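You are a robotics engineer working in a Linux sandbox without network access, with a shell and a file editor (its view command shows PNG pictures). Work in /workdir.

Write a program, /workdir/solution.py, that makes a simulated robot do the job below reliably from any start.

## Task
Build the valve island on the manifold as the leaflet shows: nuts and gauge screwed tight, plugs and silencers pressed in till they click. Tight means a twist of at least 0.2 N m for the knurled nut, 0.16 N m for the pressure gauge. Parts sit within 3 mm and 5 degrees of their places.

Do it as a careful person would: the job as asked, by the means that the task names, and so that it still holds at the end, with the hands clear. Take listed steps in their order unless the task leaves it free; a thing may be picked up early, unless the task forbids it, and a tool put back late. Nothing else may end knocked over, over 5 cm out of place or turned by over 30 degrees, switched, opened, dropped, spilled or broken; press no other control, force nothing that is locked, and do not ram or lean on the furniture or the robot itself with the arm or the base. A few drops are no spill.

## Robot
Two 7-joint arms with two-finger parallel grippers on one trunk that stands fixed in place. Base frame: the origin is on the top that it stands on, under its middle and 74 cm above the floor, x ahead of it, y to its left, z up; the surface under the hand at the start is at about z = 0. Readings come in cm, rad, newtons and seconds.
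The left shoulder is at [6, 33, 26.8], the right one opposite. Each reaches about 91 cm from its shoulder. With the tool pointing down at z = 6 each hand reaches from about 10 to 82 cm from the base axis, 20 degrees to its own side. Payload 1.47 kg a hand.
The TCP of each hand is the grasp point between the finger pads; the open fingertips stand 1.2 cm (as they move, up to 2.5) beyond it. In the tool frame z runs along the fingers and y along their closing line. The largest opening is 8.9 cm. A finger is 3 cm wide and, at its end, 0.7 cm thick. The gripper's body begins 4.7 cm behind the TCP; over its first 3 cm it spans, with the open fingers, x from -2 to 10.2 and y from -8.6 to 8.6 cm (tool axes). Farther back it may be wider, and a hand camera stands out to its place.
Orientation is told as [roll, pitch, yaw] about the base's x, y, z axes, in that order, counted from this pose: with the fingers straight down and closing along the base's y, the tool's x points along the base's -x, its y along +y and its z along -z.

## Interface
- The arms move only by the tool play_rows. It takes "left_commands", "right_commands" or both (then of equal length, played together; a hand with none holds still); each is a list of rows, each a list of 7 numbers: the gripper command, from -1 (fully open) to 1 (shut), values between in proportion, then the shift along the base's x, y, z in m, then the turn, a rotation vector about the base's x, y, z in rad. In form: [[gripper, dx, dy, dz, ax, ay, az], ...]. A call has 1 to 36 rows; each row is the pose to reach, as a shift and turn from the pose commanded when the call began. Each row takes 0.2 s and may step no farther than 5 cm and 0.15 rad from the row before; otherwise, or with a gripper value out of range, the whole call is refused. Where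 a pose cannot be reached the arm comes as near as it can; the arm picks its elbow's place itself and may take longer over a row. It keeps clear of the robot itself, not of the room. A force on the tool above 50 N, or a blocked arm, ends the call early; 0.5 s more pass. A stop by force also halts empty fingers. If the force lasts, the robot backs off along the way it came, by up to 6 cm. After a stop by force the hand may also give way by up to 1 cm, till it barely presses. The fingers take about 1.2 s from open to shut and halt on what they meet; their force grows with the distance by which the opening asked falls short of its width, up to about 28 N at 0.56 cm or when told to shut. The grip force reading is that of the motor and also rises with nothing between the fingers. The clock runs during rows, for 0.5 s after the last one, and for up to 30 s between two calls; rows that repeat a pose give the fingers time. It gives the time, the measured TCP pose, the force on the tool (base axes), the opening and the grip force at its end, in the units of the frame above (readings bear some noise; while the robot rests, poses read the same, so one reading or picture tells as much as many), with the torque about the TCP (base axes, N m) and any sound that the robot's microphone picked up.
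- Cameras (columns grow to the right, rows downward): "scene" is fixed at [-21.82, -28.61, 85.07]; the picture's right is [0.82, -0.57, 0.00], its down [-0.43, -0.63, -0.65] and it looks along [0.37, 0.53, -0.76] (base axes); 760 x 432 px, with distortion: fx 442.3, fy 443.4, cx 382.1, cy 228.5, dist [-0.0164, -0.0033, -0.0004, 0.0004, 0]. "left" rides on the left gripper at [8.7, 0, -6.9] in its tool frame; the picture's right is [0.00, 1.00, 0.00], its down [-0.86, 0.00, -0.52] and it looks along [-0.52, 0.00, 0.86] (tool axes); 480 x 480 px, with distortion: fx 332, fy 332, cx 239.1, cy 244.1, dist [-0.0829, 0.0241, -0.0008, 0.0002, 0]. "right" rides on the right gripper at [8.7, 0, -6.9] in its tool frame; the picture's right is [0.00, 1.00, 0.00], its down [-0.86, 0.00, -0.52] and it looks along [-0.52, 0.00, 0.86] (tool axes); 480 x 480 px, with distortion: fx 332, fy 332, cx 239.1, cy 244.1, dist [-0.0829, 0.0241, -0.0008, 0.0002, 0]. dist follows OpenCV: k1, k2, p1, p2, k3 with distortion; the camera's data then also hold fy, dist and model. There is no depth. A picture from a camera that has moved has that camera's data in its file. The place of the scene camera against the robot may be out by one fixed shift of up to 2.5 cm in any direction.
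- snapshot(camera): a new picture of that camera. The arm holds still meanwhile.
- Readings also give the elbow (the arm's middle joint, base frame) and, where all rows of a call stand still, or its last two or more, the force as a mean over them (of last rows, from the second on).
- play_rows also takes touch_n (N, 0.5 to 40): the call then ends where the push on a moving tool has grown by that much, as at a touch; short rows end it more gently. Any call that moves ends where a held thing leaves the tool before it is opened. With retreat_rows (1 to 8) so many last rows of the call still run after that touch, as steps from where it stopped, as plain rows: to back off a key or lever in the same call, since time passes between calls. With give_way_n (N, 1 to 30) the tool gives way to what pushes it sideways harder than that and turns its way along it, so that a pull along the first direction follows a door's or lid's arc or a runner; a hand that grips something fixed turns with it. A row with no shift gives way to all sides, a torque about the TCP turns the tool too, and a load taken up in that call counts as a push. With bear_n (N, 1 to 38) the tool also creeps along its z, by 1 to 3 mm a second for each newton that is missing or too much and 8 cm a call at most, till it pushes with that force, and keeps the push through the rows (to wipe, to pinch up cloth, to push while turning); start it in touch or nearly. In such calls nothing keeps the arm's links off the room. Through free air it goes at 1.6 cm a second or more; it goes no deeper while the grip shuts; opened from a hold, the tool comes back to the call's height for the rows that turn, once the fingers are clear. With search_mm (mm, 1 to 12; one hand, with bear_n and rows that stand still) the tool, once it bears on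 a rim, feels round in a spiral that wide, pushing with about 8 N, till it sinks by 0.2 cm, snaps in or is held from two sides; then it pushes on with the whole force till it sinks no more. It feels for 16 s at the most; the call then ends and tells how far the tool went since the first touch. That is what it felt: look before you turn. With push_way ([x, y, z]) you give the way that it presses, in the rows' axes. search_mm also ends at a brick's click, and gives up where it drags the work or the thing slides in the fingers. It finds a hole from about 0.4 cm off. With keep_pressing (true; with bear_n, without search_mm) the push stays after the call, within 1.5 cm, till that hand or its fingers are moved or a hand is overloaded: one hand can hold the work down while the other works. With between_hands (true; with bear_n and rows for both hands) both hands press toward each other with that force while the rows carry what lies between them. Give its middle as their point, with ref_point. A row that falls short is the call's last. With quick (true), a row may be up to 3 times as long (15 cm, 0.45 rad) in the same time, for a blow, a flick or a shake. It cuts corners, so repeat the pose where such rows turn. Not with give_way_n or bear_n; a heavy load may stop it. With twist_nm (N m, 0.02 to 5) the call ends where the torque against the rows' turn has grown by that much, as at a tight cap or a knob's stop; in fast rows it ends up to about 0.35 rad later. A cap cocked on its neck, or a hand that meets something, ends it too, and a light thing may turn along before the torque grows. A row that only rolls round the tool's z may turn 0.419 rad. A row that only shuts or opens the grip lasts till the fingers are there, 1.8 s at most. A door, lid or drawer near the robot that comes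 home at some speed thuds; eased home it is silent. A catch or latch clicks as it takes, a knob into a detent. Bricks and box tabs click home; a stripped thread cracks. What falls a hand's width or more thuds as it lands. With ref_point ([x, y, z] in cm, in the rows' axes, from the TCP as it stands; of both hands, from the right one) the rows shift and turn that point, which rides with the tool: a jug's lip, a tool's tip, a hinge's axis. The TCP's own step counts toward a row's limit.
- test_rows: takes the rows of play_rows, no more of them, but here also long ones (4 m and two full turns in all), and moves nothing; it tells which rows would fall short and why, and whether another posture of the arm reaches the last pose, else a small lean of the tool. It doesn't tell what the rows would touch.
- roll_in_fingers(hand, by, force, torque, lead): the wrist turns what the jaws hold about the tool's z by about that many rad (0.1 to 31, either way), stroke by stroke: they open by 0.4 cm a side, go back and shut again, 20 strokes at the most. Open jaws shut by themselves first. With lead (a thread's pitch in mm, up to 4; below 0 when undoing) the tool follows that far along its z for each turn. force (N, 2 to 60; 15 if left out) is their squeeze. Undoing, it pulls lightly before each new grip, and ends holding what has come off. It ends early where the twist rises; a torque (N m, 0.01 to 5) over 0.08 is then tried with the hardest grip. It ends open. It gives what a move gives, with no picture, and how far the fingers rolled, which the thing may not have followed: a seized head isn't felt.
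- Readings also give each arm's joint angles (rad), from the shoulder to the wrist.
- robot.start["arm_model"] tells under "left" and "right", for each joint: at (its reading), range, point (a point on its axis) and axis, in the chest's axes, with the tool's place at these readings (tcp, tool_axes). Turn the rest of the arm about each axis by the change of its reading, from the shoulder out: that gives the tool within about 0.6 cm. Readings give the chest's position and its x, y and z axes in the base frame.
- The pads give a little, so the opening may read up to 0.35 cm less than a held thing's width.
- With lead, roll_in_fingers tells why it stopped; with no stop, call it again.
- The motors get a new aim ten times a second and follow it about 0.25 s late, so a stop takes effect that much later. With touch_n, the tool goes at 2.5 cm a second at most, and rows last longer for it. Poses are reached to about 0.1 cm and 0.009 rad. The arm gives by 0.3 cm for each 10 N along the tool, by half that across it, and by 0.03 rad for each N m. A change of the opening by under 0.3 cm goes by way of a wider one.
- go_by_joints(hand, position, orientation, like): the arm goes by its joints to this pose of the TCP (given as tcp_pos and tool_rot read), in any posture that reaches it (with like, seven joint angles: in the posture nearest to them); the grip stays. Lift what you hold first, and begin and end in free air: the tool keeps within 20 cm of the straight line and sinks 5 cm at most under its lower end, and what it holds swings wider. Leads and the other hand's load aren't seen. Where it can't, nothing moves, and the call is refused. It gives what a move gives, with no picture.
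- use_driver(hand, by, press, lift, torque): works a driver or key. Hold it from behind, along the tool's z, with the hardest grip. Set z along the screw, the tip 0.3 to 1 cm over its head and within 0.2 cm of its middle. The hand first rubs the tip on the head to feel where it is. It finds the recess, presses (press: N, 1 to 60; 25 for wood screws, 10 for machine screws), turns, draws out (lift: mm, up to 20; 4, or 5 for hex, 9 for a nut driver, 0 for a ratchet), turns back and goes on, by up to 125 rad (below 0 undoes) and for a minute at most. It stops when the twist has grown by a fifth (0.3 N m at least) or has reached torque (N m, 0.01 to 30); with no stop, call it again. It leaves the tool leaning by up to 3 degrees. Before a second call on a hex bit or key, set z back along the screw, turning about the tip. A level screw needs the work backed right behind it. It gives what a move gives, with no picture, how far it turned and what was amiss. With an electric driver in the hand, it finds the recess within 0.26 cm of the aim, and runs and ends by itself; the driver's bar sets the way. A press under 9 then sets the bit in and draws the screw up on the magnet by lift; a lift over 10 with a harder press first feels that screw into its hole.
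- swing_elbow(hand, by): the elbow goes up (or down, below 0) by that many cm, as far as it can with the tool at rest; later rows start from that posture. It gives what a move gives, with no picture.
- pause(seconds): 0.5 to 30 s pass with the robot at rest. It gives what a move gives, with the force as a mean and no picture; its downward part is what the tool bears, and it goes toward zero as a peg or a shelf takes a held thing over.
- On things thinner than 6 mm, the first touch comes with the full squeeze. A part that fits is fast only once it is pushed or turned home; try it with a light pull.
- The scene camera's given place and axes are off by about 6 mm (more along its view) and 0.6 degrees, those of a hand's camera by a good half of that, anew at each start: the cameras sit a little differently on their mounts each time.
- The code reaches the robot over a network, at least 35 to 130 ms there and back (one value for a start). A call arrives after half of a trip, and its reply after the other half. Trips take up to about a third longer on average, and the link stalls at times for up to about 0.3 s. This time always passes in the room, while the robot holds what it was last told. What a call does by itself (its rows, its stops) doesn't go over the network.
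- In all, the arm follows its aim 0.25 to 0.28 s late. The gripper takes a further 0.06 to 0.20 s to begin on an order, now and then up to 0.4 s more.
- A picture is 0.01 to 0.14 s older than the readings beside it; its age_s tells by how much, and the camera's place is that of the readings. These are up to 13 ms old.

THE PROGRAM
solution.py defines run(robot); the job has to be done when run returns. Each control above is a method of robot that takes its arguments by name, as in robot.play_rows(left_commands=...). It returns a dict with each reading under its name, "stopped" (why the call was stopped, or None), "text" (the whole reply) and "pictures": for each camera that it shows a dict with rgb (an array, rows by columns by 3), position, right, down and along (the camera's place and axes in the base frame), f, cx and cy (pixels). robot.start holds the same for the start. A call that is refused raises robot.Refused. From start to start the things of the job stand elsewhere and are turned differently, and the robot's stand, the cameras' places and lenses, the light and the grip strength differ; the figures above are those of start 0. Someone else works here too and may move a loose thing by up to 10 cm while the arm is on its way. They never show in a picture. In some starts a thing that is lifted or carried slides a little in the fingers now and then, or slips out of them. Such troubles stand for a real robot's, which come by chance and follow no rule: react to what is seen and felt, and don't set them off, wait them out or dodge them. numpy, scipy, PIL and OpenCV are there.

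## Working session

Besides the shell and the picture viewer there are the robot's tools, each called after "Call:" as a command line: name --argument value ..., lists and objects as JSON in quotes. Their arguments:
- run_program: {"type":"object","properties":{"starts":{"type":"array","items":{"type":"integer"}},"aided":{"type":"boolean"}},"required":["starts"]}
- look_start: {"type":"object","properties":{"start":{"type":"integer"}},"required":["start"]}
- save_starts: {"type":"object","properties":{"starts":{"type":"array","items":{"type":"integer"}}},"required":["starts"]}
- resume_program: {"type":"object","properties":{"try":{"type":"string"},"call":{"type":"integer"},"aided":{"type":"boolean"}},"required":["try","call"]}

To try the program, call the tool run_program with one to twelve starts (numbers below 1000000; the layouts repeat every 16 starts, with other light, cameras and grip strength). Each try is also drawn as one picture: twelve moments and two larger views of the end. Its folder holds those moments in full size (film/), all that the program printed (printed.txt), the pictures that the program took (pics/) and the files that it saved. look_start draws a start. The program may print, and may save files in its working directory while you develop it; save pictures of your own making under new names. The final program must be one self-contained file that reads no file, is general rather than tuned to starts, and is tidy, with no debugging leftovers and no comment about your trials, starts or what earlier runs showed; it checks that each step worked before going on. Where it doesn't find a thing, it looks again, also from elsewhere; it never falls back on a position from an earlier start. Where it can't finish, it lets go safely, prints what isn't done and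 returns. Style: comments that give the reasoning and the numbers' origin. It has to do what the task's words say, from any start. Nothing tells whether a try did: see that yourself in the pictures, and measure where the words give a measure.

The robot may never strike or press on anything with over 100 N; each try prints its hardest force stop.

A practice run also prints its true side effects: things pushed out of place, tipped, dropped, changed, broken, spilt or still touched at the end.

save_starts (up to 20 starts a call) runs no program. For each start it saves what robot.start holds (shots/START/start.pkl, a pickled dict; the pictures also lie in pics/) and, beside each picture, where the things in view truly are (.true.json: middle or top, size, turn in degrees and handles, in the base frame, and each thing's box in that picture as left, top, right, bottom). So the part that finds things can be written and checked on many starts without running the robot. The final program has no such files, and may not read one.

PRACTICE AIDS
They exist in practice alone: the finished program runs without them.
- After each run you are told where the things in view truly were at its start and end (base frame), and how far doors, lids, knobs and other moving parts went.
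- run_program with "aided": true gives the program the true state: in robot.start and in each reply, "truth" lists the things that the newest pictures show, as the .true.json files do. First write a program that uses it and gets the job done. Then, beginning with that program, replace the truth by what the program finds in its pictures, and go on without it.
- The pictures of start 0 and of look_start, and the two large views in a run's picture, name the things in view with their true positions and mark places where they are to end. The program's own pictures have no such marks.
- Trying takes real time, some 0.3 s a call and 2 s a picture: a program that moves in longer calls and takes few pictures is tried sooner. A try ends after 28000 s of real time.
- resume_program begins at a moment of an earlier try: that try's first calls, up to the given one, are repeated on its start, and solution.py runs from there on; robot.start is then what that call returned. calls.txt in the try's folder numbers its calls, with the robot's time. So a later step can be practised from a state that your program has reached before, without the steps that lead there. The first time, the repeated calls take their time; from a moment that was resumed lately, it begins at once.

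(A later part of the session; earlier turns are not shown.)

```bash
cd /workdir; cat dev/src/30_picture* dev/src/32_colours* dev/src/33_shapes* dev/src/35_kinds*
```

```text
# --------------------------------------------------------------------------------------
# Pictures
# --------------------------------------------------------------------------------------
# Logarithms of red, green and blue to lightness, yellowness and greenness.
OPPONENTS = np.array([[1 / 3, 1, -0.5], [1 / 3, 0, 1], [1 / 3, -1, -0.5]], np.float32)

# The corners of a solid that just encloses the ball of radius 1.
BALL = 1.13 * unit([corner for corner in itertools.product((-1, 0, 1), repeat=3) if any(corner)])


def camera_pose(data):
    pose = frame(data["right"], data["down"], data["along"], data["position"])
    pose[:3, :3] = Rotation.from_matrix(pose[:3, :3]).as_matrix()
    return pose


def sample(image, pixels):
    """An image's values between its pixels."""
    pixels = np.asarray(pixels, np.float32)
    rows = pixels if pixels.ndim == 3 else pixels.reshape(1, -1, 2)
    values = cv2.remap(image, rows, None, cv2.INTER_LINEAR, borderMode=cv2.BORDER_REPLICATE)
    return values.reshape(pixels.shape[:-1] + image.shape[2:])


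class Picture:
    """A hand camera's picture with its pose and lens, and the pixels that the robot leaves clear."""

    def __init__(self, data, tool, mount):
        self.rgb, self.tool, self.pose = data["rgb"], tool, tool @ mount
        self.focal = np.array([data["f"], data.get("fy", data["f"])])
        self.centre = np.array([data["cx"], data["cy"]])
        self.distortion = np.array(data.get("dist", np.zeros(5)), float)
        self.clear = np.zeros(self.rgb.shape[:2], np.uint8)
        self.clear[2:-30, 2:-2] = 1  # the gripper's body shows in the last rows
        # In logarithms a contrast is the same in light and in shade; the 20 keeps grain down.
        self.tones = np.log(self.rgb.astype(np.float32) + 20)

    @property
    def eye(self):
        return self.pose[:3, 3]

    def project(self, points):
        """Pixels of points in the base frame; far outside the picture for those behind it."""
        own = (np.asarray(points) - self.eye) @ self.pose[:3, :3]
        depth = np.maximum(own[..., 2], 1e-3)
        x, y = own[..., 0] / depth, own[..., 1] / depth
        r2 = np.minimum(x * x + y * y, 2.0)  # the lens formula folds back beyond the picture
        k1, k2, p1, p2, k3 = self.distortion
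        radial = 1 + r2 * (k1 + r2 * (k2 + r2 * k3))
        bent = np.stack([x * radial + 2 * p1 * x * y + p2 * (r2 + 2 * x * x),
                         y * radial + 2 * p2 * x * y + p1 * (r2 + 2 * y * y)], -1)
        return np.clip(self.centre + self.focal * bent, -2e4, 2e4)

    def on_level(self, pixels, height):
        """Where the rays through these pixels meet a level plane."""
        pixels = np.asarray(pixels, float)
        lens = np.array([[self.focal[0], 0, self.centre[0]], [0, self.focal[1], self.centre[1]],
                         [0, 0, 1]])
        straight = cv2.undistortPoints(pixels.reshape(-1, 1, 2), lens, self.distortion)[:, 0]
        rays = np.column_stack([straight, np.ones(len(straight))]) @ self.pose[:3, :3].T
        points = self.eye + rays * ((height - self.eye[2]) / np.minimum(rays[:, 2:], -1e-3))
        return points.reshape(pixels.shape[:-1] + (3,))

    def ground(self):
        """For each fourth pixel, the point of the table's plane that it looks at."""
        height, width = self.clear.shape
        return self.on_level(np.dstack(np.meshgrid(np.arange(2, width, 4), np.arange(2, height, 4))), 0)

    def level_view(self, low, high, height, step):
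        """Pixels that show a grid (x down, y across) on a level plane, and the grid's points."""
        x, y = np.meshgrid(*(np.arange(a, b, step) for a, b in zip(low, high)), indexing="ij")
        points = np.stack([x, y, np.full_like(x, height)], -1).astype(np.float32)
        return self.project(points), points

    def shows(self, pixels):
        return sample(self.clear, pixels) > 0

    def scale_at(self, point):
        """Pixels to the cm at a point."""
        return self.focal[0] / max((point - self.eye) @ self.pose[:3, 2], 1.0)

    def hide(self, balls):
        """Marks the pixels behind some balls (rows of x, y, z and radius) as not clear."""
        corners = balls[:, None, :3] + balls[:, None, 3:] * BALL
        depths = (corners - self.eye) @ self.pose[:3, 2]
        for outline, depth in zip(self.project(corners), depths):
            if (depth > 1.0).sum() > 13:
                hull = cv2.convexHull(np.round(outline[depth > 1.0]).astype(np.int32))
                cv2.fillConvexPoly(self.clear, hull, 0)

    def balance(self, expected, last):
        """Takes all colours relative to the table's nearby, which rids them of the camera's
        cast and exposure and of broad shadows, and rates them as each material.

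        `expected` tells what each pixel should show. Returns the table's colour; where too
        little of it shows, that is the `last` one of this camera.
        """
        colours = cv2.GaussianBlur(self.tones, (0, 0), 0.7) @ OPPONENTS
        on_table, on_plate = ((expected == MATERIAL[name]) & (self.clear > 0) for name in ("table", "plate"))
        table = last
        if on_table.mean() > 0.04 or last is None:
            # The table is the yellowest of the broad surfaces: close in on it from that side.
            chosen = colours[on_table if on_table.any() else ~on_table][::16]
            table = chosen[np.argsort(chosen[:, 1])[int(0.7 * len(chosen))]]
            for _ in range(4):
                table = np.median(chosen[np.abs(chosen - table)[:, 1] < 0.07], 0)
        self.colours = colours - local_colour(colours, on_table, table)
        self.costs = np.dstack([material_cost(self.colours, name) for name in MATERIALS])
        self.costs[..., MATERIAL["table"]] = ground_cost(self.colours)
        if on_plate.sum() > 400:  # a nut is often only a little lighter than the plate next to it
            plate = local_colour(colours, on_plate, np.median(colours[on_plate], 0))
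            self.costs[..., MATERIAL["plate"]] = ground_cost(colours - plate)
        return table


# Lightness, yellowness and greenness of each material against the table: (mean, spread).
MATERIALS = {
    "table": ((0.0, 0.0, 0.0), (0.10, 0.018, 0.012)),
    "paper": ((0.2, -0.13, -0.04), (0.22, 0.035, 0.02)),
    "plate": ((-0.4, -0.28, -0.03), (0.2, 0.04, 0.02)),
    "metal": ((0.22, -0.185, -0.033), (0.3, 0.06, 0.028)),
    "steel": ((-0.6, -0.23, -0.03), (0.28, 0.045, 0.018)),
    "white": ((0.22, -0.138, -0.03), (0.28, 0.028, 0.02)),
    "label": ((-0.25, -0.08, -0.005), (0.28, 0.04, 0.013)),
    "grey": ((-0.08, -0.16, -0.02), (0.33, 0.055, 0.017)),
    "black": ((-0.58, -0.15, -0.037), (0.28, 0.065, 0.018)),
    "hole": ((-1.0, -0.2, -0.07), (0.24, 0.3, 0.05)),
    "gold": ((-0.15, 0.56, 0.155), (0.32, 0.18, 0.07)),
    "brass": ((-0.3, 0.16, 0.04), (0.42, 0.14, 0.04)),
    "blue": ((-0.35, -0.82, -0.02), (0.3, 0.29, 0.045)),
    "navy": ((-0.5, -0.36, -0.06), (0.25, 0.18, 0.025)),
    "orange": ((0.0, 0.5, -0.02), (0.18, 0.3, 0.055)),
}
SHADE = ((-0.35, -0.015, 0.0), (0.25, 0.025, 0.015))
# Glossy parts turn pale where they mirror a lamp.
GLARE = {"gold": ((0.3, 0.15, 0.02), (0.15, 0.15, 0.05)), "black": ((0.0, -0.17, -0.04), (0.2, 0.04, 0.015))}
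MATERIAL = {name: index for index, name in enumerate(MATERIALS)}
UNKNOWN = len(MATERIALS)


def colour_cost(colours, mean, spread):
    """Minus the log likelihood of each colour, with long tails."""
    off = (colours - np.float32(mean)) / np.float32(spread)
    return 4 * np.log1p(np.einsum("...i,...i", off, off) / 8) + float(np.log(spread).sum())


def ground_cost(colours):
    """The same for an even surface that the colours are relative to, in light or in shade."""
    return np.minimum(colour_cost(colours, *MATERIALS["table"]), colour_cost(colours, *SHADE) + 0.5)


def material_cost(colours, name):
    cost = colour_cost(colours, *MATERIALS[name])
    return np.minimum(cost, colour_cost(colours, *GLARE[name]) + 2) if name in GLARE else cost


def local_colour(colours, likely, usual):
    """How the colour of a broad surface drifts over the picture, from where it likely shows."""
    small, likely = colours[2::4, 2::4], likely[2::4, 2::4]
    nearby = np.broadcast_to(usual, small.shape)
    for spread in ((0.6, 0.04, 0.04), (0.3, 0.03, 0.03)):
        weight = likely * np.exp(-0.5 * (((small - nearby) / spread) ** 2).sum(-1))
        total = cv2.GaussianBlur(np.dstack([weight[..., None] * (small - usual), weight]), (0, 0), 6)
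        nearby = usual + total[..., :3] / (total[..., 3:] + 0.01)
    return cv2.resize(nearby.astype(np.float32), colours.shape[1::-1])


# --------------------------------------------------------------------------------------
# What the things look like. All sizes are measured off close, calibrated pictures.
# --------------------------------------------------------------------------------------
class Prism:
    """A convex piece of a thing: a polygon drawn out along the z axis of a pose."""

    def __init__(self, material, pose, polygon, length, rounding=0.0):
        self.material, self.length, self.rounding = material, length, rounding
        self.base, self.axis = pose[:3, 3], pose[:3, 2]
        bottom = apply(pose, np.column_stack([polygon, np.zeros(len(polygon))]))
        top = bottom + length * self.axis
        self.corners = np.vstack([bottom, top])
        self.round = len(polygon) > 8
        along = np.roll(bottom, -1, 0) - bottom
        sides = unit(np.cross(along, self.axis))
        # An edge: its start, its run, the normals of its two faces, and whether it is sharp.
        self.edges = []
        for low, high, run, side, last in zip(bottom, top, along, sides, np.roll(sides, 1, 0)):
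            self.edges.append((high, run, self.axis, side if length else self.axis, True))
            if length:
                self.edges.append((low, run, -self.axis, side, True))
                self.edges.append((low, high - low, last, side, not self.round))


def rod(material, base, axis, length, diameter, sides=28, rounding=0.0):
    angles = 2 * math.pi * np.arange(sides) / sides
    polygon = diameter / 2 * np.column_stack([np.cos(angles), np.sin(angles)])
    return Prism(material, pointing(axis, base), polygon, length, rounding)


def block(material, base, axis, length, width, depth, rounding=0.0):
    polygon = np.array([(-1, -1), (1, -1), (1, 1), (-1, 1)]) * (width / 2, depth / 2)
    return Prism(material, pointing(axis, base), polygon, length, rounding)


class Shape:
    """A body, and pieces or flat marks that stand on its faces or on one another."""

    def __init__(self, *prisms, spacing=0.25):
        self.prisms = prisms
        self.materials = np.array([MATERIAL[prism.material] for prism in prisms])
        self.marks = np.array([not prism.length and np.ptp(prism.corners, axis=0).max() < 1.5
                               for prism in prisms])
        self.corners = np.vstack([prism.corners for prism in prisms])
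        # About the most that each material can show of itself, in cm2.
        self.areas = np.bincount(self.materials, [np.sort(np.ptp(prism.corners, axis=0))[1:].prod()
                                                  * (1.4 if prism.length else 0.8) for prism in prisms], UNKNOWN)
        self.middle = (self.corners.min(0) + self.corners.max(0)) / 2
        self.radius = np.linalg.norm(self.corners - self.middle, axis=1).max()
        rows = []
        for index, prism in enumerate(prisms):
            for start, run, one, other, sharp in prism.edges:
                length = np.linalg.norm(run)
                count = math.ceil(length / spacing)
                for part in (np.arange(count) + 0.5) / count:
                    rows.append((start + part * run, run / length, one, other, sharp,
                                 prism.rounding, length / count, index))
        (self.points, self.runs, self.normals, self.other_normals, self.sharp, self.roundings,
         self.lengths, self.owners) = (np.array(column) for column in zip(*rows))
        # A large thing may reach behind the camera, so its outline needs points all along.
        outlines = [np.vstack([prism.corners, self.points[(self.owners == index) & (self.radius > 10)]])
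                    for index, prism in enumerate(prisms)]
        self.outlines, self.first = np.vstack(outlines), np.cumsum([0] + [len(o) for o in outlines])

    def order(self, eye):
        """The prisms from back to front, for an eye given in the shape's own frame."""
        rest = range(1, len(self.prisms))
        front = [i for i in rest if (eye - self.prisms[i].base) @ self.prisms[i].axis > 0]
        return [i for i in reversed(rest) if i not in front and self.prisms[i].length] + [0] + front

    def paint(self, canvas, pose, picture, values, corner=(0, 0), scale=1.0):
        """Paints each prism's value where it shows. The canvas may be a scaled cut-out."""
        points = apply(pose, self.outlines)
        ahead = (points - picture.eye) @ picture.pose[:3, 2] > 0.5
        pixels = np.round((picture.project(points) - corner) * scale * 8).astype(np.int32)
        for i in self.order(apply(inverse(pose), picture.eye)):
            own = slice(*self.first[i:i + 2])
            if ahead[own].any():
                cv2.fillConvexPoly(canvas, cv2.convexHull(pixels[own][ahead[own]]), int(values[i]), shift=3)

    def edges(self, pose, picture):
        """Points on the edges that the picture should show, their directions and lengths."""
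        eye = apply(inverse(pose), picture.eye)
        sight = unit(eye - self.points)
        one, other = ((normals * sight).sum(1) > 0 for normals in (self.normals, self.other_normals))
        outline = one != other
        # A rounded edge shows where the sight grazes it, or else halfway round.
        corner = self.normals + self.other_normals
        corner /= (corner * self.normals).sum(1, keepdims=True)
        grazed = unit(np.cross(self.runs, sight))
        grazed *= np.sign((grazed * corner).sum(1, keepdims=True))
        outward = np.where(outline[:, None], grazed, unit(corner))
        points = apply(pose, self.points + self.roundings[:, None] * (outward - corner))
        order = self.order(eye)
        depth = np.zeros(len(self.prisms), int)
        depth[order] = 1 + np.arange(len(order))
        canvas = np.zeros_like(picture.clear)
        self.paint(canvas, pose, picture, depth)
        pixels = picture.project(points)
        keep = (outline | (one & self.sharp)) & picture.shows(pixels)
        keep &= sample(canvas, np.round(pixels)) <= depth[self.owners]
        return points[keep], self.runs[keep] @ pose[:3, :3].T, self.lengths[keep]


# A part's frame: upright as it is fitted, the origin under its body, x away from the robot.
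def valve_shape(colour):
    return Shape(block(colour, (0, 0, 0), Z, 2.98, 8.36, 2.56, rounding=0.07),
                 rod("hole", (2.4, 0, 2.98), Z, 0, 0.92), rod("hole", (2.4, 0, 0), -Z, 0, 0.92),
                 rod("grey", (0.4, 0, 2.98), Z, 0.42, 0.46),
                 *(rod("black", (-4.18, 0, z), -X, 0.46, 0.87) for z in (0.8, 2.2)))


COIL_SHAPE = Shape(block("black", (0, 0, 0), Z, 2.75, 7.58, 2.79),
                   rod("hole", (2.2, 0, 2.75), Z, 0, 0.86), rod("hole", (2.2, 0, 0), -Z, 0, 0.86),
                   block("hole", (-2.4, 0, 2.75), Z, 0, 0.88, 1.27),
                   *(block("label", (1.0, y, 1.4), y * Y, 0, 1.0, 3.05) for y in (-1.4, 1.4)))
PLUG_SHAPE = Shape(block("grey", (0, 0, 0.78), Z, 2.39, 2.4, 2.2, rounding=0.19),
                   block("black", (0, 0, 0.78), -Z, 0.78, 0.75, 1.15),
                   rod("black", (-1.2, 0, 2.0), -X, 1.07, 1.39, sides=6),
                   rod("orange", (0, 0, 3.17), Z, 0, 0.58))
NUT_SHAPE = Shape(rod("steel", (0, 0, 0.5), Z, 1.1, 2.64), rod("metal", (0, 0, 0.5), -Z, 0, 2.64),
                  rod("steel", (0, 0, 0.5), -Z, 0.5, 1.6), rod("brass", (0, 0, 0), -Z, 0, 1.16),
                  *(rod(material, (0, 0, 1.6), Z, 0, diameter)
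                    for material, diameter in (("metal", 2.64), ("brass", 1.16), ("brass", 0.82))))
SILENCER_SHAPE = Shape(rod("white", (0, 0, 1.73), Z, 2.45, 1.6), rod("white", (0, 0, 4.18), Z, 0.28, 1.34),
                       rod("navy", (0, 0, 1.73), -Z, 0.35, 1.6), rod("navy", (0, 0, 1.38), -Z, 1.38, 0.74))
GAUGE_SHAPE = Shape(rod("black", (0, 0, 1.92), Z, 1.96, 4.2, rounding=0.17),
                    rod("white", (0, 0, 3.88), Z, 0, 3.88), rod("brass", (0, 0, 1.92), -Z, 0.72, 1.4),
                    rod("brass", (0, 0, 1.2), -Z, 1.2, 0.96))

MANIFOLD_TOP = 2.8
STATIONS = (8.4, 2.8, -2.8, -8.4)
STUD_X, STUD_TOP = 2.4, 9.8
PORTS = [(x, y) for y in STATIONS for x in (-1.2, 0, 1.2)]
SILENCER_HOLES = [(2.6, 14.8), (-2.6, 14.8)]
GAUGE_HOLE = (0, -15.0)


MANIFOLD_SHAPE = Shape(block("metal", (0, -0.2, 0), Z, MANIFOLD_TOP, 10.4, 35.6),
                       *(block("metal", (0, y - 0.2, 0.3), y * Y, 2.4, 0.6, 3.8) for y in (-17.8, 17.8)),
                       *(rod("steel", (STUD_X, y, MANIFOLD_TOP), Z, 7.0, 0.8) for y in STATIONS),
                       *(rod("steel", (x, y, MANIFOLD_TOP), Z, 0, 1.1)
                         for x, y in PORTS + SILENCER_HOLES + [GAUGE_HOLE]), spacing=1.0)
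PLATE_TOP = 2.0
PLATE_SHAPE = Shape(block("black", (0, 0, 0), Z, PLATE_TOP, 19.0, 21.0),
                    block("plate", (0, 0, PLATE_TOP), Z, 0, 19.0, 21.0), spacing=1.0)
CARD = turn(Y, 0.52)  # the leaflet leans back from its lower edge
LEAFLET_SHAPE = Shape(Prism("paper", frame(X, Z, -Y, (0, 21.3, 0)),
                            np.array([(0, 0), (19.3, 0), 30.2 * CARD[::2, 2]]), 42.6), spacing=1.5)


# --------------------------------------------------------------------------------------
# The parts
# --------------------------------------------------------------------------------------
def leaning(angle):
    """Which way is down, in its own frame, for a part that has tipped toward its x."""
    return math.sin(angle) * X - math.cos(angle) * Z


class Kind:
    """A kind of part: its looks, and the ways in which it can lie (upright first, then on end)."""

    def __init__(self, name, shape, count, downs, round_=False, contrast=1.0):
        self.name, self.shape, self.count, self.round = name, shape, count, round_
        self.contrast = contrast  # how well its colours stand out, as against the other kinds'
        self.rests = []
        for down in [-Z] + downs:
            pose = np.eye(4)
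            pose[:3, :3] = Rotation.align_vectors([-Z], [down])[0].as_matrix()
            self.rests.append(shift((0, 0, -apply(pose, shape.corners)[:, 2].min())) @ pose)
        self.guesses = [turn(Z, self.yaws(rest, 24)) @ rest for rest in self.rests]
        low, size = shape.corners.min(0), np.ptp(shape.corners, axis=0)
        counts = np.ceil(size / 1.8).astype(int)
        centres = low + (np.indices(counts).reshape(3, -1).T + 0.5) * size / counts
        self.balls = np.insert(centres, 3, 0.4 * np.linalg.norm(size / counts), axis=1)

    def yaws(self, pose, count):
        """Turns about the vertical that make a difference to a part that lies like this."""
        return [0.0] if self.round and abs(pose[2, 2]) > 0.99 else np.arange(count) * math.tau / count

    def solid(self, pose, gap):
        corners = self.shape.corners
        return Solid.between(corners.min(0), corners.max(0), gap, pose, cylinder=self.round)


BLUE_VALVE, GOLD_VALVE = (Kind(f"{colour} valve", valve_shape(colour), 2, [X, Y, -Y, leaning(-3.03)])
                          for colour in ("blue", "gold"))
COIL = Kind("coil", COIL_SHAPE, 4, [X, Y, -Y, -X, Z])
GAUGE = Kind("gauge", GAUGE_SHAPE, 1, [X, Z, leaning(0.92)], round_=True)
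PLUG = Kind("plug", PLUG_SHAPE, 4, [X, Y, -Y, Z, -X, leaning(-0.63), leaning(0.75)])
SILENCER = Kind("silencer", SILENCER_SHAPE, 2, [X, Z], round_=True)
NUT = Kind("nut", NUT_SHAPE, 4, [X, Z], round_=True, contrast=0.3)
KINDS = (BLUE_VALVE, GOLD_VALVE, COIL, GAUGE, PLUG, SILENCER, NUT)


class Part:
    """A part where it was last seen or left."""

    def __init__(self, kind, pose, sharpness=0.0):
        self.kind, self.pose = kind, pose
        self.sharpness = sharpness  # pixels to the cm of the picture that the pose comes from
        self.fitted = False
        self.moves = 0  # how often it has been set down elsewhere

    @property
    def middle(self):
        return apply(self.pose, self.kind.shape.middle)

    def solid(self):
        """A pose is good to about three pixels."""
        return self.kind.solid(self.pose, 0.15 if self.fitted else min(3 / max(self.sharpness, 1), 0.6))
```

```bash
cd /workdir; cat dev/src/36_* dev/src/38_* dev/src/39_* dev/src/40_*
```

```text
# --------------------------------------------------------------------------------------
# Finding the manifold, which also serves to calibrate the hand cameras
# --------------------------------------------------------------------------------------
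PORT_POINTS = np.array([(x, y, MANIFOLD_TOP) for x, y in PORTS])
END_HOLES = np.array([(x, y, MANIFOLD_TOP) for x, y in SILENCER_HOLES + [GAUGE_HOLE]])


def dark_spots(picture):
    """Middles of the round, port-sized dark spots at the height of the manifold's top.

    Also gives a function that tells how much darker than its surroundings a point is.
    """
    above = picture.eye[2] - MANIFOLD_TOP
    step = above / 560  # somewhat finer than the picture's own pixels
    middle = picture.on_level(picture.centre, MANIFOLD_TOP)[:2]
    pixels, points = picture.level_view(middle - 0.8 * above, middle + 0.8 * above, MANIFOLD_TOP, step)
    grey = cv2.GaussianBlur(sample(picture.rgb, pixels).mean(2, dtype=np.float32), (0, 0), 1.2)
    disc = cv2.getStructuringElement(cv2.MORPH_ELLIPSE, (int(1.4 / step) | 1,) * 2)
    darkness = 1 - grey / np.maximum(cv2.morphologyEx(grey, cv2.MORPH_CLOSE, disc), 10)
    darkest = cv2.dilate(darkness, disc)
    spots = ((darkness > 0.6 * darkest) & (darkest > 0.25)).astype(np.uint8)
    _, labels, stats, _ = cv2.connectedComponentsWithStats(spots)
    shown, found = picture.shows(pixels), []
    for label, (left, top, width, height, area) in enumerate(stats):
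        if 0.15 < area * step ** 2 < 1.3:
            window = np.s_[max(top - 2, 0):top + height + 2, max(left - 2, 0):left + width + 2]
            inside = points[window][labels[window] == label].astype(float)
            narrow, wide = np.sqrt(np.linalg.eigvalsh(np.cov(inside[:, :2].T)))
            full = area * step ** 2 > 0.96 * 4 * math.pi * narrow * wide  # as full as an ellipse
            if wide < 1.15 * narrow + 0.003 * above / 10 and full and shown[window].all():
                found.append(inside.mean(0))
    darkness[~shown] = 0
    return (np.array(found).reshape(-1, 3),
            lambda at: sample(darkness, (at - points[0, 0])[:, 1::-1] / step))


def find_ports(picture):
    """The manifold's pose, those of its ports that the picture shows and their pixels; or None."""
    spots, darkness = dark_spots(picture)
    tree, best = cKDTree(spots), (0, None)
    apart = np.linalg.norm(spots[:, None] - spots, axis=-1)
    for a, b in np.argwhere(np.abs(apart - (STATIONS[0] - STATIONS[1])) < 0.3):
        along = spots[a] - spots[b]
        for x, y in PORTS[:9]:  # if a is this port, b is the same one of the next station
            pose = flat(*spots[a, :2], 0, math.atan2(-along[0], along[1])) @ shift((-x, -y, 0))
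            for limit in (0.55, 0.3):
                off, nearest = tree.query(apply(pose, PORT_POINTS))
                near = off < limit
                if near.sum() < 6:
                    break
                pose = flat_fit(PORT_POINTS[near], spots[nearest[near]])
            else:
                # Dowels and studs pass for ports, so the holes at the ends have to fix the pattern.
                ends = (darkness(apply(pose, END_HOLES)) > 0.15).sum()
                score = (darkness(apply(pose, PORT_POINTS)) > 0.15).sum() + 3 * ends
                if ends and score > best[0]:
                    best = (score, (pose, PORT_POINTS[near], picture.project(spots[nearest[near]])))
    return best[1] if best[0] >= 12 else None


def flat_fit(own, seen):
    """The upright pose that takes some points nearest to where they were seen."""
    a, b = ((points - points.mean(0)) @ (1, 1j, 0) for points in (own, seen))
    spin = turn(Z, np.angle(np.vdot(a, b)))
    return shift(seen.mean(0) - apply(spin, own.mean(0))) @ spin


def calibrate(manifold, mounts, sightings):
    """Fits the manifold's pose and the cameras' mounts to (hand's name, picture, ports, pixels).

    The tool's readings are exact but the cameras sit some mm off, so pictures from differently
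    turned hands only agree with the right mounts. Returns both, and the misfit in pixels.
    """
    def unpack(values):
        changes = values[3:].reshape(-1, 6)
        return (manifold @ flat(values[0], values[1], 0, values[2]),
                {name: mount @ shift(change[:3]) @ turn_by(change[3:] / 50)
                 for (name, mount), change in zip(mounts.items(), changes)})

    def misfit(values):
        pose, fitted = unpack(values)
        errors = [0.2 * values[3:]]  # a weak pull toward the mounts as given
        for name, picture, ports, pixels in sightings:
            picture.pose = picture.tool @ fitted[name]
            errors.append((picture.project(apply(pose, ports)) - pixels).ravel())
        return np.concatenate(errors)

    values = least_squares(misfit, np.zeros(3 + 6 * len(mounts)), loss="soft_l1", f_scale=0.3).x
    return *unpack(values), 1.48 * np.median(np.abs(misfit(values)))


# --------------------------------------------------------------------------------------
# Fitting a shape's edges to pictures, which gives its pose to a fraction of a pixel
# --------------------------------------------------------------------------------------
ON_LEVEL = np.diag([1.0, 1.0, 0, 0, 0, 0.3])[[0, 1, 5]]  # what a thing at rest is free to do


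def find_edges(picture, points, runs, reach):
    """Seeks the clearest edge within `reach` pixels across each point of a model's edge.

    Returns the directions searched, how far off the edges are, and how clear (0 to 1).
    """
    pixels = picture.project(points)
    along = unit(picture.project(points + 0.01 * runs) - pixels)
    across = along[:, ::-1] * (1, -1)
    steps = np.arange(-reach - 1.5, reach + 1.6, 0.5)
    line = pixels[:, None] + steps[:, None] * across[:, None]
    colours = sum(sample(picture.tones, line + side * along[:, None]) for side in (-1.2, 0, 1.2)) / 3
    slope = np.linalg.norm(colours[:, 4:] - colours[:, :-4], axis=-1)
    before, here, after, steps = slope[:, :-2], slope[:, 1:-1], slope[:, 2:], steps[3:-3]
    peaks = (here >= before) & (here > after)
    merit = peaks * np.sqrt(here) * np.exp(-0.5 * (steps / reach) ** 2)
    best = np.arange(len(points)), merit.argmax(1)
    bend = np.maximum(2 * here[best] - before[best] - after[best], 1e-6)
    offsets = steps[best[1]] + 0.25 * np.clip((after[best] - before[best]) / bend, -1, 1)
    return across, offsets, peaks[best] * np.clip((here[best] - 0.04) / 0.16, 0, 1)


def fit_edges(shape, pose, pictures, freedom=ON_LEVEL, reaches=(4, 3, 2, 1.5, 1.5)):
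    """Moves a pose till the shape's edges lie on the pictures' edges.

    Each row of `freedom` is a likely shift and turn (base axes, about the shape's middle).
    Returns the pose and the share of the edges that the pictures confirm.
    """
    total, support = np.zeros(len(freedom)), 0.0
    for reach in reaches:
        middle, rows = apply(pose, shape.middle), []
        for picture in pictures:
            points, runs, lengths = shape.edges(pose, picture)
            if len(points):
                across, offsets, clear = find_edges(picture, points, runs, reach)
                motions = freedom[:, None, :3] + np.cross(freedom[:, None, 3:], points - middle)
                flows = (picture.project(points + 0.01 * motions) - picture.project(points)) / 0.01
                spans = np.linalg.norm(picture.project(points + lengths[:, None] * runs)
                                       - picture.project(points), axis=1)
                rows.append(((flows * across).sum(-1).T, offsets, clear, spans))
        if not rows:
            return pose, 0.0
        rates, offsets, clear, spans = (np.concatenate(column) for column in zip(*rows))
        step = np.zeros(len(freedom))
        for tolerance in reach * np.array([0.7, 0.45, 0.3, 0.3]):
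            misfit = offsets - rates @ step
            # Errors are shared along an edge: 10 pixels of it count as one reading.
            weights = clear * spans / 10 / (1 + (misfit / tolerance) ** 2) ** 2 / 0.4 ** 2
            step = np.linalg.solve(rates.T @ (weights[:, None] * rates) + np.eye(len(freedom)),
                                   rates.T @ (weights * offsets) - total)
        total += step
        change = step @ freedom
        pose = shift(change[:3]) @ turn_about(middle, change[3:]) @ pose
        support = np.average(clear * (np.abs(offsets - rates @ step) < 0.9), weights=spans + 1e-9)
    return pose, support


# --------------------------------------------------------------------------------------
# Recognising things by their colours
# --------------------------------------------------------------------------------------
class Evidence:
    """By how much each material explains each pixel better than what is expected there."""

    def __init__(self, picture, expected):
        self.picture = picture
        self.known = known = (expected != UNKNOWN) & (picture.clear > 0)
        present = np.take_along_axis(picture.costs, np.where(known, expected, 0)[..., None], 2)
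        # No pixel counts for more than 4 either way: glare and shade spoil some of them.
        present = np.minimum(present, picture.costs.min(-1, keepdims=True) + 4)
        self.gains = np.maximum(present - picture.costs, -4) * known[..., None]

    def cut_out(self, point, radius, scale):
        """The gains round a point, scaled; and the pixel at that cut-out's corner."""
        half = math.ceil(radius * self.picture.scale_at(point) * scale)
        corner = self.picture.project(point) - half / scale
        size = round((2 * half + 1) / scale)
        left, top = np.clip(np.round(corner + 0.5 - 0.5 / scale), -size, 480).astype(int)
        window = np.zeros((size, size, len(MATERIALS)), np.float32)
        inside = self.gains[max(top, 0):max(top + size, 0), max(left, 0):max(left + size, 0)]
        window[max(-top, 0):, max(-left, 0):][:inside.shape[0], :inside.shape[1]] = inside
        layers = [cv2.resize(window[..., i:i + 4], (2 * half + 1,) * 2, interpolation=cv2.INTER_AREA)
                  for i in range(0, len(MATERIALS), 4)]
        return np.dstack(layers), corner

    def score(self, shape, pose):
        """What a shape at a pose gains in all (times cm2) and per pixel, and the share in view."""
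        picture = self.picture
        canvas = np.zeros_like(picture.clear)
        shape.paint(canvas, pose, picture, 1 + np.arange(len(shape.prisms)))
        rows, columns = np.nonzero((canvas > 0) & self.known)
        prisms = canvas[rows, columns] - 1
        gains = self.gains[rows, columns, shape.materials[prisms]]
        density = picture.scale_at(apply(pose, shape.middle))
        # Small marks tell one end from the other, so they count more once they show sharply.
        marks = (gains - self.gains[rows, columns, shape.materials[0]]) @ shape.marks[prisms]
        whole = cv2.contourArea(cv2.convexHull(picture.project(apply(pose, shape.corners)).astype(np.float32)))
        return ((gains.sum() + np.clip(density / 4 - 1, 0, 3) * marks) / density ** 2,
                gains.sum() / max(len(rows), 1), min(len(rows) / max(0.85 * whole, 1), 1.0))

    def match(self, shape, poses, pixel, reach):
        """Slides each of some poses on its level, within `reach` cm of where it shows at a pixel.

        Returns (score, pose) for the best place of each.
        """
        picture = self.picture
        middles = apply(poses, shape.middle)
        aims = np.array([picture.on_level(pixel, height) for height in middles[:, 2]])
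        poses, density = shift(aims - middles) @ poses, picture.scale_at(aims[0])
        scale = min(1.0, 16 / (shape.radius * density))  # 32 pixels across tell enough
        gains, corner = self.cut_out(aims[0], 1.5 * shape.radius + reach, scale)
        size, steps = len(gains), math.ceil(reach * density * scale)
        slides = np.mgrid[-steps:steps + 1, -steps:steps + 1].reshape(2, -1).T
        jumps = (slides @ (size, 1)) * len(MATERIALS)
        found = []
        for pose, aim in zip(poses, aims):
            canvas = np.full((size - 2 * steps,) * 2, UNKNOWN, np.uint8)
            shape.paint(canvas, pose, picture, shape.materials, corner + steps / scale, scale)
            rows, columns = np.nonzero(canvas != UNKNOWN)
            index = ((rows + steps) * size + columns + steps) * len(MATERIALS) + canvas[rows, columns]
            scores = gains.ravel()[jumps[:, None] + index].sum(1)
            there = picture.on_level(pixel + slides[scores.argmax(), ::-1] / scale, aim[2])
            found.append((scores.max() / (scale * density) ** 2, shift(there - aim) @ pose))
        return found

    def guesses(self, pixel, levels, kinds):
        """Rough (score, kind, pose) of the parts that may show round a pixel, the best first."""
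        there = self.picture.on_level(pixel, levels[0] + 1.5)
        density, found = self.picture.scale_at(there), []
        for kind in kinds:
            # Skip a kind whose own colours could not make a good match, or the best, here.
            shape = kind.shape
            scale = min(1.0, 8 / (shape.radius * density))
            gains = np.maximum(self.cut_out(there, 1.3 * shape.radius, scale)[0], 0) / (scale * density) ** 2
            bound = min(gains[..., shape.materials].max(-1).sum(),
                        np.minimum(gains.sum((0, 1)), 4 * shape.areas).sum())
            if bound < max([0.6 * shape.radius ** 2] + [0.7 * guess[0] for guess in found]):
                continue
            for level, poses in itertools.product(levels, kind.guesses):
                matches = self.match(shape, shift((0, 0, level)) @ poses, pixel, 0.5 * shape.radius + 0.3)
                scores = np.array([score for score, _ in matches])
                peaks = np.flatnonzero((scores >= np.roll(scores, 1)) & (scores >= np.roll(scores, -1)))
                # Parts are mostly upright, so those guesses go to the front.
                favour = 1.25 if poses is kind.guesses[0] else 1.0
                found += [(favour * scores[i], kind, matches[i][1])
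                          for i in peaks[np.argsort(-scores[peaks])[:3]]]
        return sorted(found, key=lambda guess: -guess[0])

    def judge(self, kind, pose):
        """Fits a guess to the edges. Returns its merit, and the part if it is good enough."""
        picture, shape = self.picture, kind.shape
        middle = apply(pose, shape.middle)
        density = picture.scale_at(middle)
        if shape.radius > 3:  # the ends of a long part are too far off for the edges to catch
            poses = np.array([turn_about(middle, yaw * Z) @ pose for yaw in (-0.1, -0.05, 0, 0.05, 0.1)])
            pose = max(self.match(shape, poses, picture.project(middle), 0.6), key=lambda m: m[0])[1]
        reach = max(2.0, 0.3 * density)
        pose, support = fit_edges(shape, pose, [picture], reaches=(reach, 0.7 * reach, 2, 1.5, 1.5))
        total, mean, share = self.score(shape, pose)
        # Being upright settles the near ties of coarse pictures.
        merit = total + 2 * shape.edges(pose, picture)[2].sum() * (support - 0.22)
        merit *= 1 + 1.5 * (tilt_of(pose) < 0.01) / density
        log('      guess', kind.name, log_pose(pose), 'total', total, 'mean', mean, 'share', share, 'sup', support, 'merit', merit) if _VERBOSE else None  #DBG
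        if share < 0.5 or support < 0.38 or mean * support < 0.6 * kind.contrast:
            return merit, None
        part = Part(kind, pose, density * share ** 3 * min(support / 0.6, 1) ** 2)
        part.quality = (mean, share, support)  #DBG
        return merit, part

    def identify(self, pixel, levels, kinds=KINDS, expected=None):
        """The part that best explains what shows round a pixel, lying on one of these levels."""
        guesses = self.guesses(pixel, levels, kinds)
        tries = [(kind, pose) for score, kind, pose in guesses[:10] if score > 0.6 * guesses[0][0]]
        if expected is not None:
            tries.append((expected.kind, expected.pose))
        return max([(0.0, None)] + [self.judge(*guess) for guess in tries], key=lambda found: found[0])[1]

    def surprises(self, pixel_size):
        """Pixels at the middles of the patches that the room does not explain, largest first."""
        odd = (self.gains[..., MATERIAL["metal"]:].max(-1) > 2.5).astype(np.uint8)
        disc = cv2.getStructuringElement(cv2.MORPH_ELLIPSE, (max(3, int(0.6 / pixel_size) | 1),) * 2)
        _, _, stats, middles = cv2.connectedComponentsWithStats(cv2.morphologyEx(odd, cv2.MORPH_OPEN, disc))
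        areas = stats[1:, cv2.CC_STAT_AREA] * pixel_size ** 2
        return [middles[1 + i] for i in np.argsort(-areas) if areas[i] > 1.1]


def find_fixture(shape, yaws, evidences):
    """The pose of a large thing on the table that the pictures together support best."""
    def total(pose):
        return sum(evidence.score(shape, pose)[0] for evidence in evidences)

    candidates = []
    for evidence in evidences:
        likeness = cv2.blur(evidence.gains[..., shape.materials[-1]], (61, 61))
        pixel = np.array(np.unravel_index(likeness.argmax(), likeness.shape)[::-1], float)
        if likeness.max() > 0.5:
            for reach in (0.7 * shape.radius, 0.2 * shape.radius):
                pose = max(evidence.match(shape, turn(Z, yaws), pixel, reach), key=lambda m: m[0])[1]
                pixel = evidence.picture.project(apply(pose, shape.middle))
            candidates.append(pose)
    if not candidates:
        return None
    pose = max(candidates, key=total)
    best = total(pose)
    for step in (4, 2, 1, 1):  # the perspective shifts with the place, so climb in all pictures
        for change in itertools.chain(*[np.vstack([np.eye(3), -np.eye(3)]) * step] * 3):
            trial = pose @ flat(change[0], change[1], 0, change[2] / shape.radius)
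            if total(trial) > best:
                pose, best = trial, total(trial)
    pictures = [evidence.picture for evidence in evidences]
    pose, support = fit_edges(shape, pose, pictures, reaches=(8, 5, 3, 2, 2))
    log('   fixture support', support, 'total', total(pose) / len(evidences), [np.array(e.score(shape, pose)[1:]) for e in evidences])  #DBG
    return pose if support > 0.2 else None


# --------------------------------------------------------------------------------------
# What is known of the room
# --------------------------------------------------------------------------------------
MAP_LOW, MAP_HIGH = np.array([-8, -110]), np.array([110, 110])  # the map has cells of 1 cm
SHARP = 10.0  # pixels to the cm that tell a part's ends apart and place it well enough to grasp


class Room:
    """The table, the fixed things on it and the parts, as the pictures have shown them."""

    def __init__(self, right_limit):
        self.bare = np.zeros(MAP_HIGH - MAP_LOW, bool)  # cells seen to be table
        self.low, self.high = np.array([0.0, -40.0]), np.array([62.0, 40.0])  # round the arms' feet
        self.right_limit = right_limit
        self.manifold = self.plate = self.leaflet = None
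        self.parts = []

    def on_table(self, points, margin=0.0):
        return ((points[..., :2] > self.low + margin) & (points[..., :2] < self.high - margin)).all(-1)

    def map_table(self, picture):
        """Widens the known table by what a picture shows of it."""
        pixels, _ = picture.level_view(MAP_LOW, MAP_HIGH, 0, 1)
        like = (np.abs(picture.colours) < (0.5, 0.06, 0.035)).all(-1).astype(np.uint8)
        cells = (sample(like, np.round(pixels)) > 0) & picture.shows(pixels)
        self.bare |= ndimage.binary_opening(cells, np.ones((5, 5)))
        # The floor has the table's colour, so take the edge that several lines across agree on.
        for axis, lines in enumerate((self.bare.T, self.bare)):
            lines = lines[lines.sum(1) > 15]
            if len(lines):
                first, last = lines.argmax(1), lines.shape[1] - 1 - lines[:, ::-1].argmax(1)
                self.low[axis] = min(self.low[axis], MAP_LOW[axis] + np.percentile(first, 35))
                self.high[axis] = max(self.high[axis], MAP_LOW[axis] + np.percentile(last, 65))

    def solids(self, without=()):
        """What the arms have to keep clear of. Walls may stand at the far and the right edge."""
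        solids = FIXED_BODY + [
            Solid.between((-99, -200, -9), (200, 200, 0), 0.12),
            Solid.between((self.high[0], -200, 0), (200, 200, 200), 1.0),
            Solid.between((-99, -200, 0), (200, min(self.right_limit, self.low[1]), 200), 0.0)]
        if self.leaflet is None:  # the tallest thing, 26 cm, may still be anywhere
            return solids + [Solid.between((20, -200, 0), (200, 200, 28), 0.0),
                             Solid.between((-99, -200, 0), (20, 200, 12), 0.0)]
        solids += [Solid.between((0, -21.3, 0), (8, 21.3, 30.2), 0.7, self.leaflet @ CARD),
                   Solid.between((8, -21.3, 0), (19.3, 21.3, 14), 0.7, self.leaflet),
                   Solid.between((0, -21.3, 0), (19.3, 21.3, 0.2), 0.7, self.leaflet)]
        if self.plate is not None:  # pins stand 0.6 cm out of it
            solids.append(Solid.between((-9.5, -10.5, 0), (9.5, 10.5, PLATE_TOP + 0.55), 0.12, self.plate))
        if self.manifold is not None:
            solids += [Solid.between((-5.2, -18, 0), (5.2, 17.6, MANIFOLD_TOP), 0.12, self.manifold),
                       Solid.between((-1.9, -20.4, 0), (1.9, 20, 1.1), 0.15, self.manifold)]
            solids += [Solid.between((STUD_X - 0.4, y - 0.4, 0), (STUD_X + 0.4, y + 0.4, STUD_TOP), 0.15,
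                                     self.manifold, cylinder=True) for y in STATIONS]
        return solids + [part.solid() for part in self.parts if part not in without]

    def expected(self, picture, parts=(), hidden=()):
        """The material that each pixel should show with these parts; unknown on hidden fixtures."""
        canvas = np.where(self.on_table(picture.ground(), 1.5), MATERIAL["table"], UNKNOWN)
        canvas = canvas.astype(np.uint8).repeat(4, 0).repeat(4, 1)
        for shape, pose in ((LEAFLET_SHAPE, self.leaflet), (PLATE_SHAPE, self.plate),
                            (MANIFOLD_SHAPE, self.manifold)):
            if pose is not None:
                values = [UNKNOWN] * len(shape.prisms) if shape in hidden else shape.materials
                shape.paint(canvas, pose, picture, values)
        for part in parts:  # with a rim of 3 pixels for its blur and the error of its pose
            cover = np.zeros_like(canvas)
            part.kind.shape.paint(cover, part.pose, picture, [1] * len(part.kind.shape.prisms))
            canvas[cv2.dilate(cover, np.ones((7, 7))) > 0] = UNKNOWN
        return canvas

    def evidence(self, picture, without=()):
        """Evidence for parts other than the known ones, or for those left out."""
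        parts = [part for part in self.parts if part not in without]
        return Evidence(picture, self.expected(picture, parts, (LEAFLET_SHAPE, MANIFOLD_SHAPE)))

    def levels(self, picture, pixel):
        """The heights on which something that shows at a pixel may lie."""
        if self.plate is None:
            return [0.0]
        inside = -np.max(np.abs(apply(inverse(self.plate), picture.on_level(pixel, 3.0))[:2]) - (9.5, 10.5))
        return [PLATE_TOP] * bool(inside > -1.5) + [0.0] * bool(inside < 2.0)

    def fits_in(self, part, without=None):
        """Whether a part would lie clear of the fixed things and the other parts."""
        inner = part.middle + 0.6 * (apply(part.pose, part.kind.shape.corners) - part.middle)
        inner[:, 2] = part.middle[2]
        return all((solid.distance(inner) + solid.gap).min() > 0 for solid in self.solids([without])
                   if solid.half[2] < 50)

    def observe(self, picture, afresh=()):
        """Brings the loose parts up to date with a picture: any of them may have been moved."""
        for part in [part for part in self.parts if not part.fitted]:
            pixel, density = picture.project(part.middle), picture.scale_at(part.middle)
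            if np.abs(pixel - picture.centre).max() > 240:
                continue
            evidence = self.evidence(picture, [part])
            _, mean, share = evidence.score(part.kind.shape, part.pose)
            doubtful = (share > 0.6 and mean < part.kind.contrast
                        and fit_edges(part.kind.shape, part.pose, [picture])[1] < 0.45)
            if share > 0.6 and (part in afresh or doubtful or density * share ** 3 > 1.3 * part.sharpness):
                found = evidence.identify(pixel, self.levels(picture, pixel), expected=part)
                if found is not None and found.kind is part.kind and self.fits_in(found, part):
                    elsewhere = np.linalg.norm(found.middle - part.middle) > 0.4
                    if elsewhere or doubtful or found.sharpness > min(part.sharpness, SHARP):
                        part.pose, part.sharpness = found.pose, found.sharpness
                        part.quality = found.quality  #DBG
                elif doubtful or found is not None and found.sharpness > part.sharpness:
                    log('   gone', part.kind.name, part.middle, mean, share, found and found.kind.name)  #DBG
                    self.parts.remove(part)

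        tried, evidence = [], self.evidence(picture)
        size = 1 / picture.scale_at(picture.on_level(picture.centre, 2.0))
        while len(tried) < 30:
            pixel = next((pixel for pixel in evidence.surprises(size)
                          if all(np.linalg.norm(pixel - other) * size > 1.0 for other in tried)), None)
            if pixel is None:
                break
            tried.append(pixel)
            found = evidence.identify(pixel, self.levels(picture, pixel))
            if found is not None and self.fits_in(found):
                log('   new', found.kind.name, found.middle, log_pose(found.pose)[-22:], np.array(found.quality), found.sharpness)  #DBG
                self.parts.append(found)
                evidence = self.evidence(picture)
```

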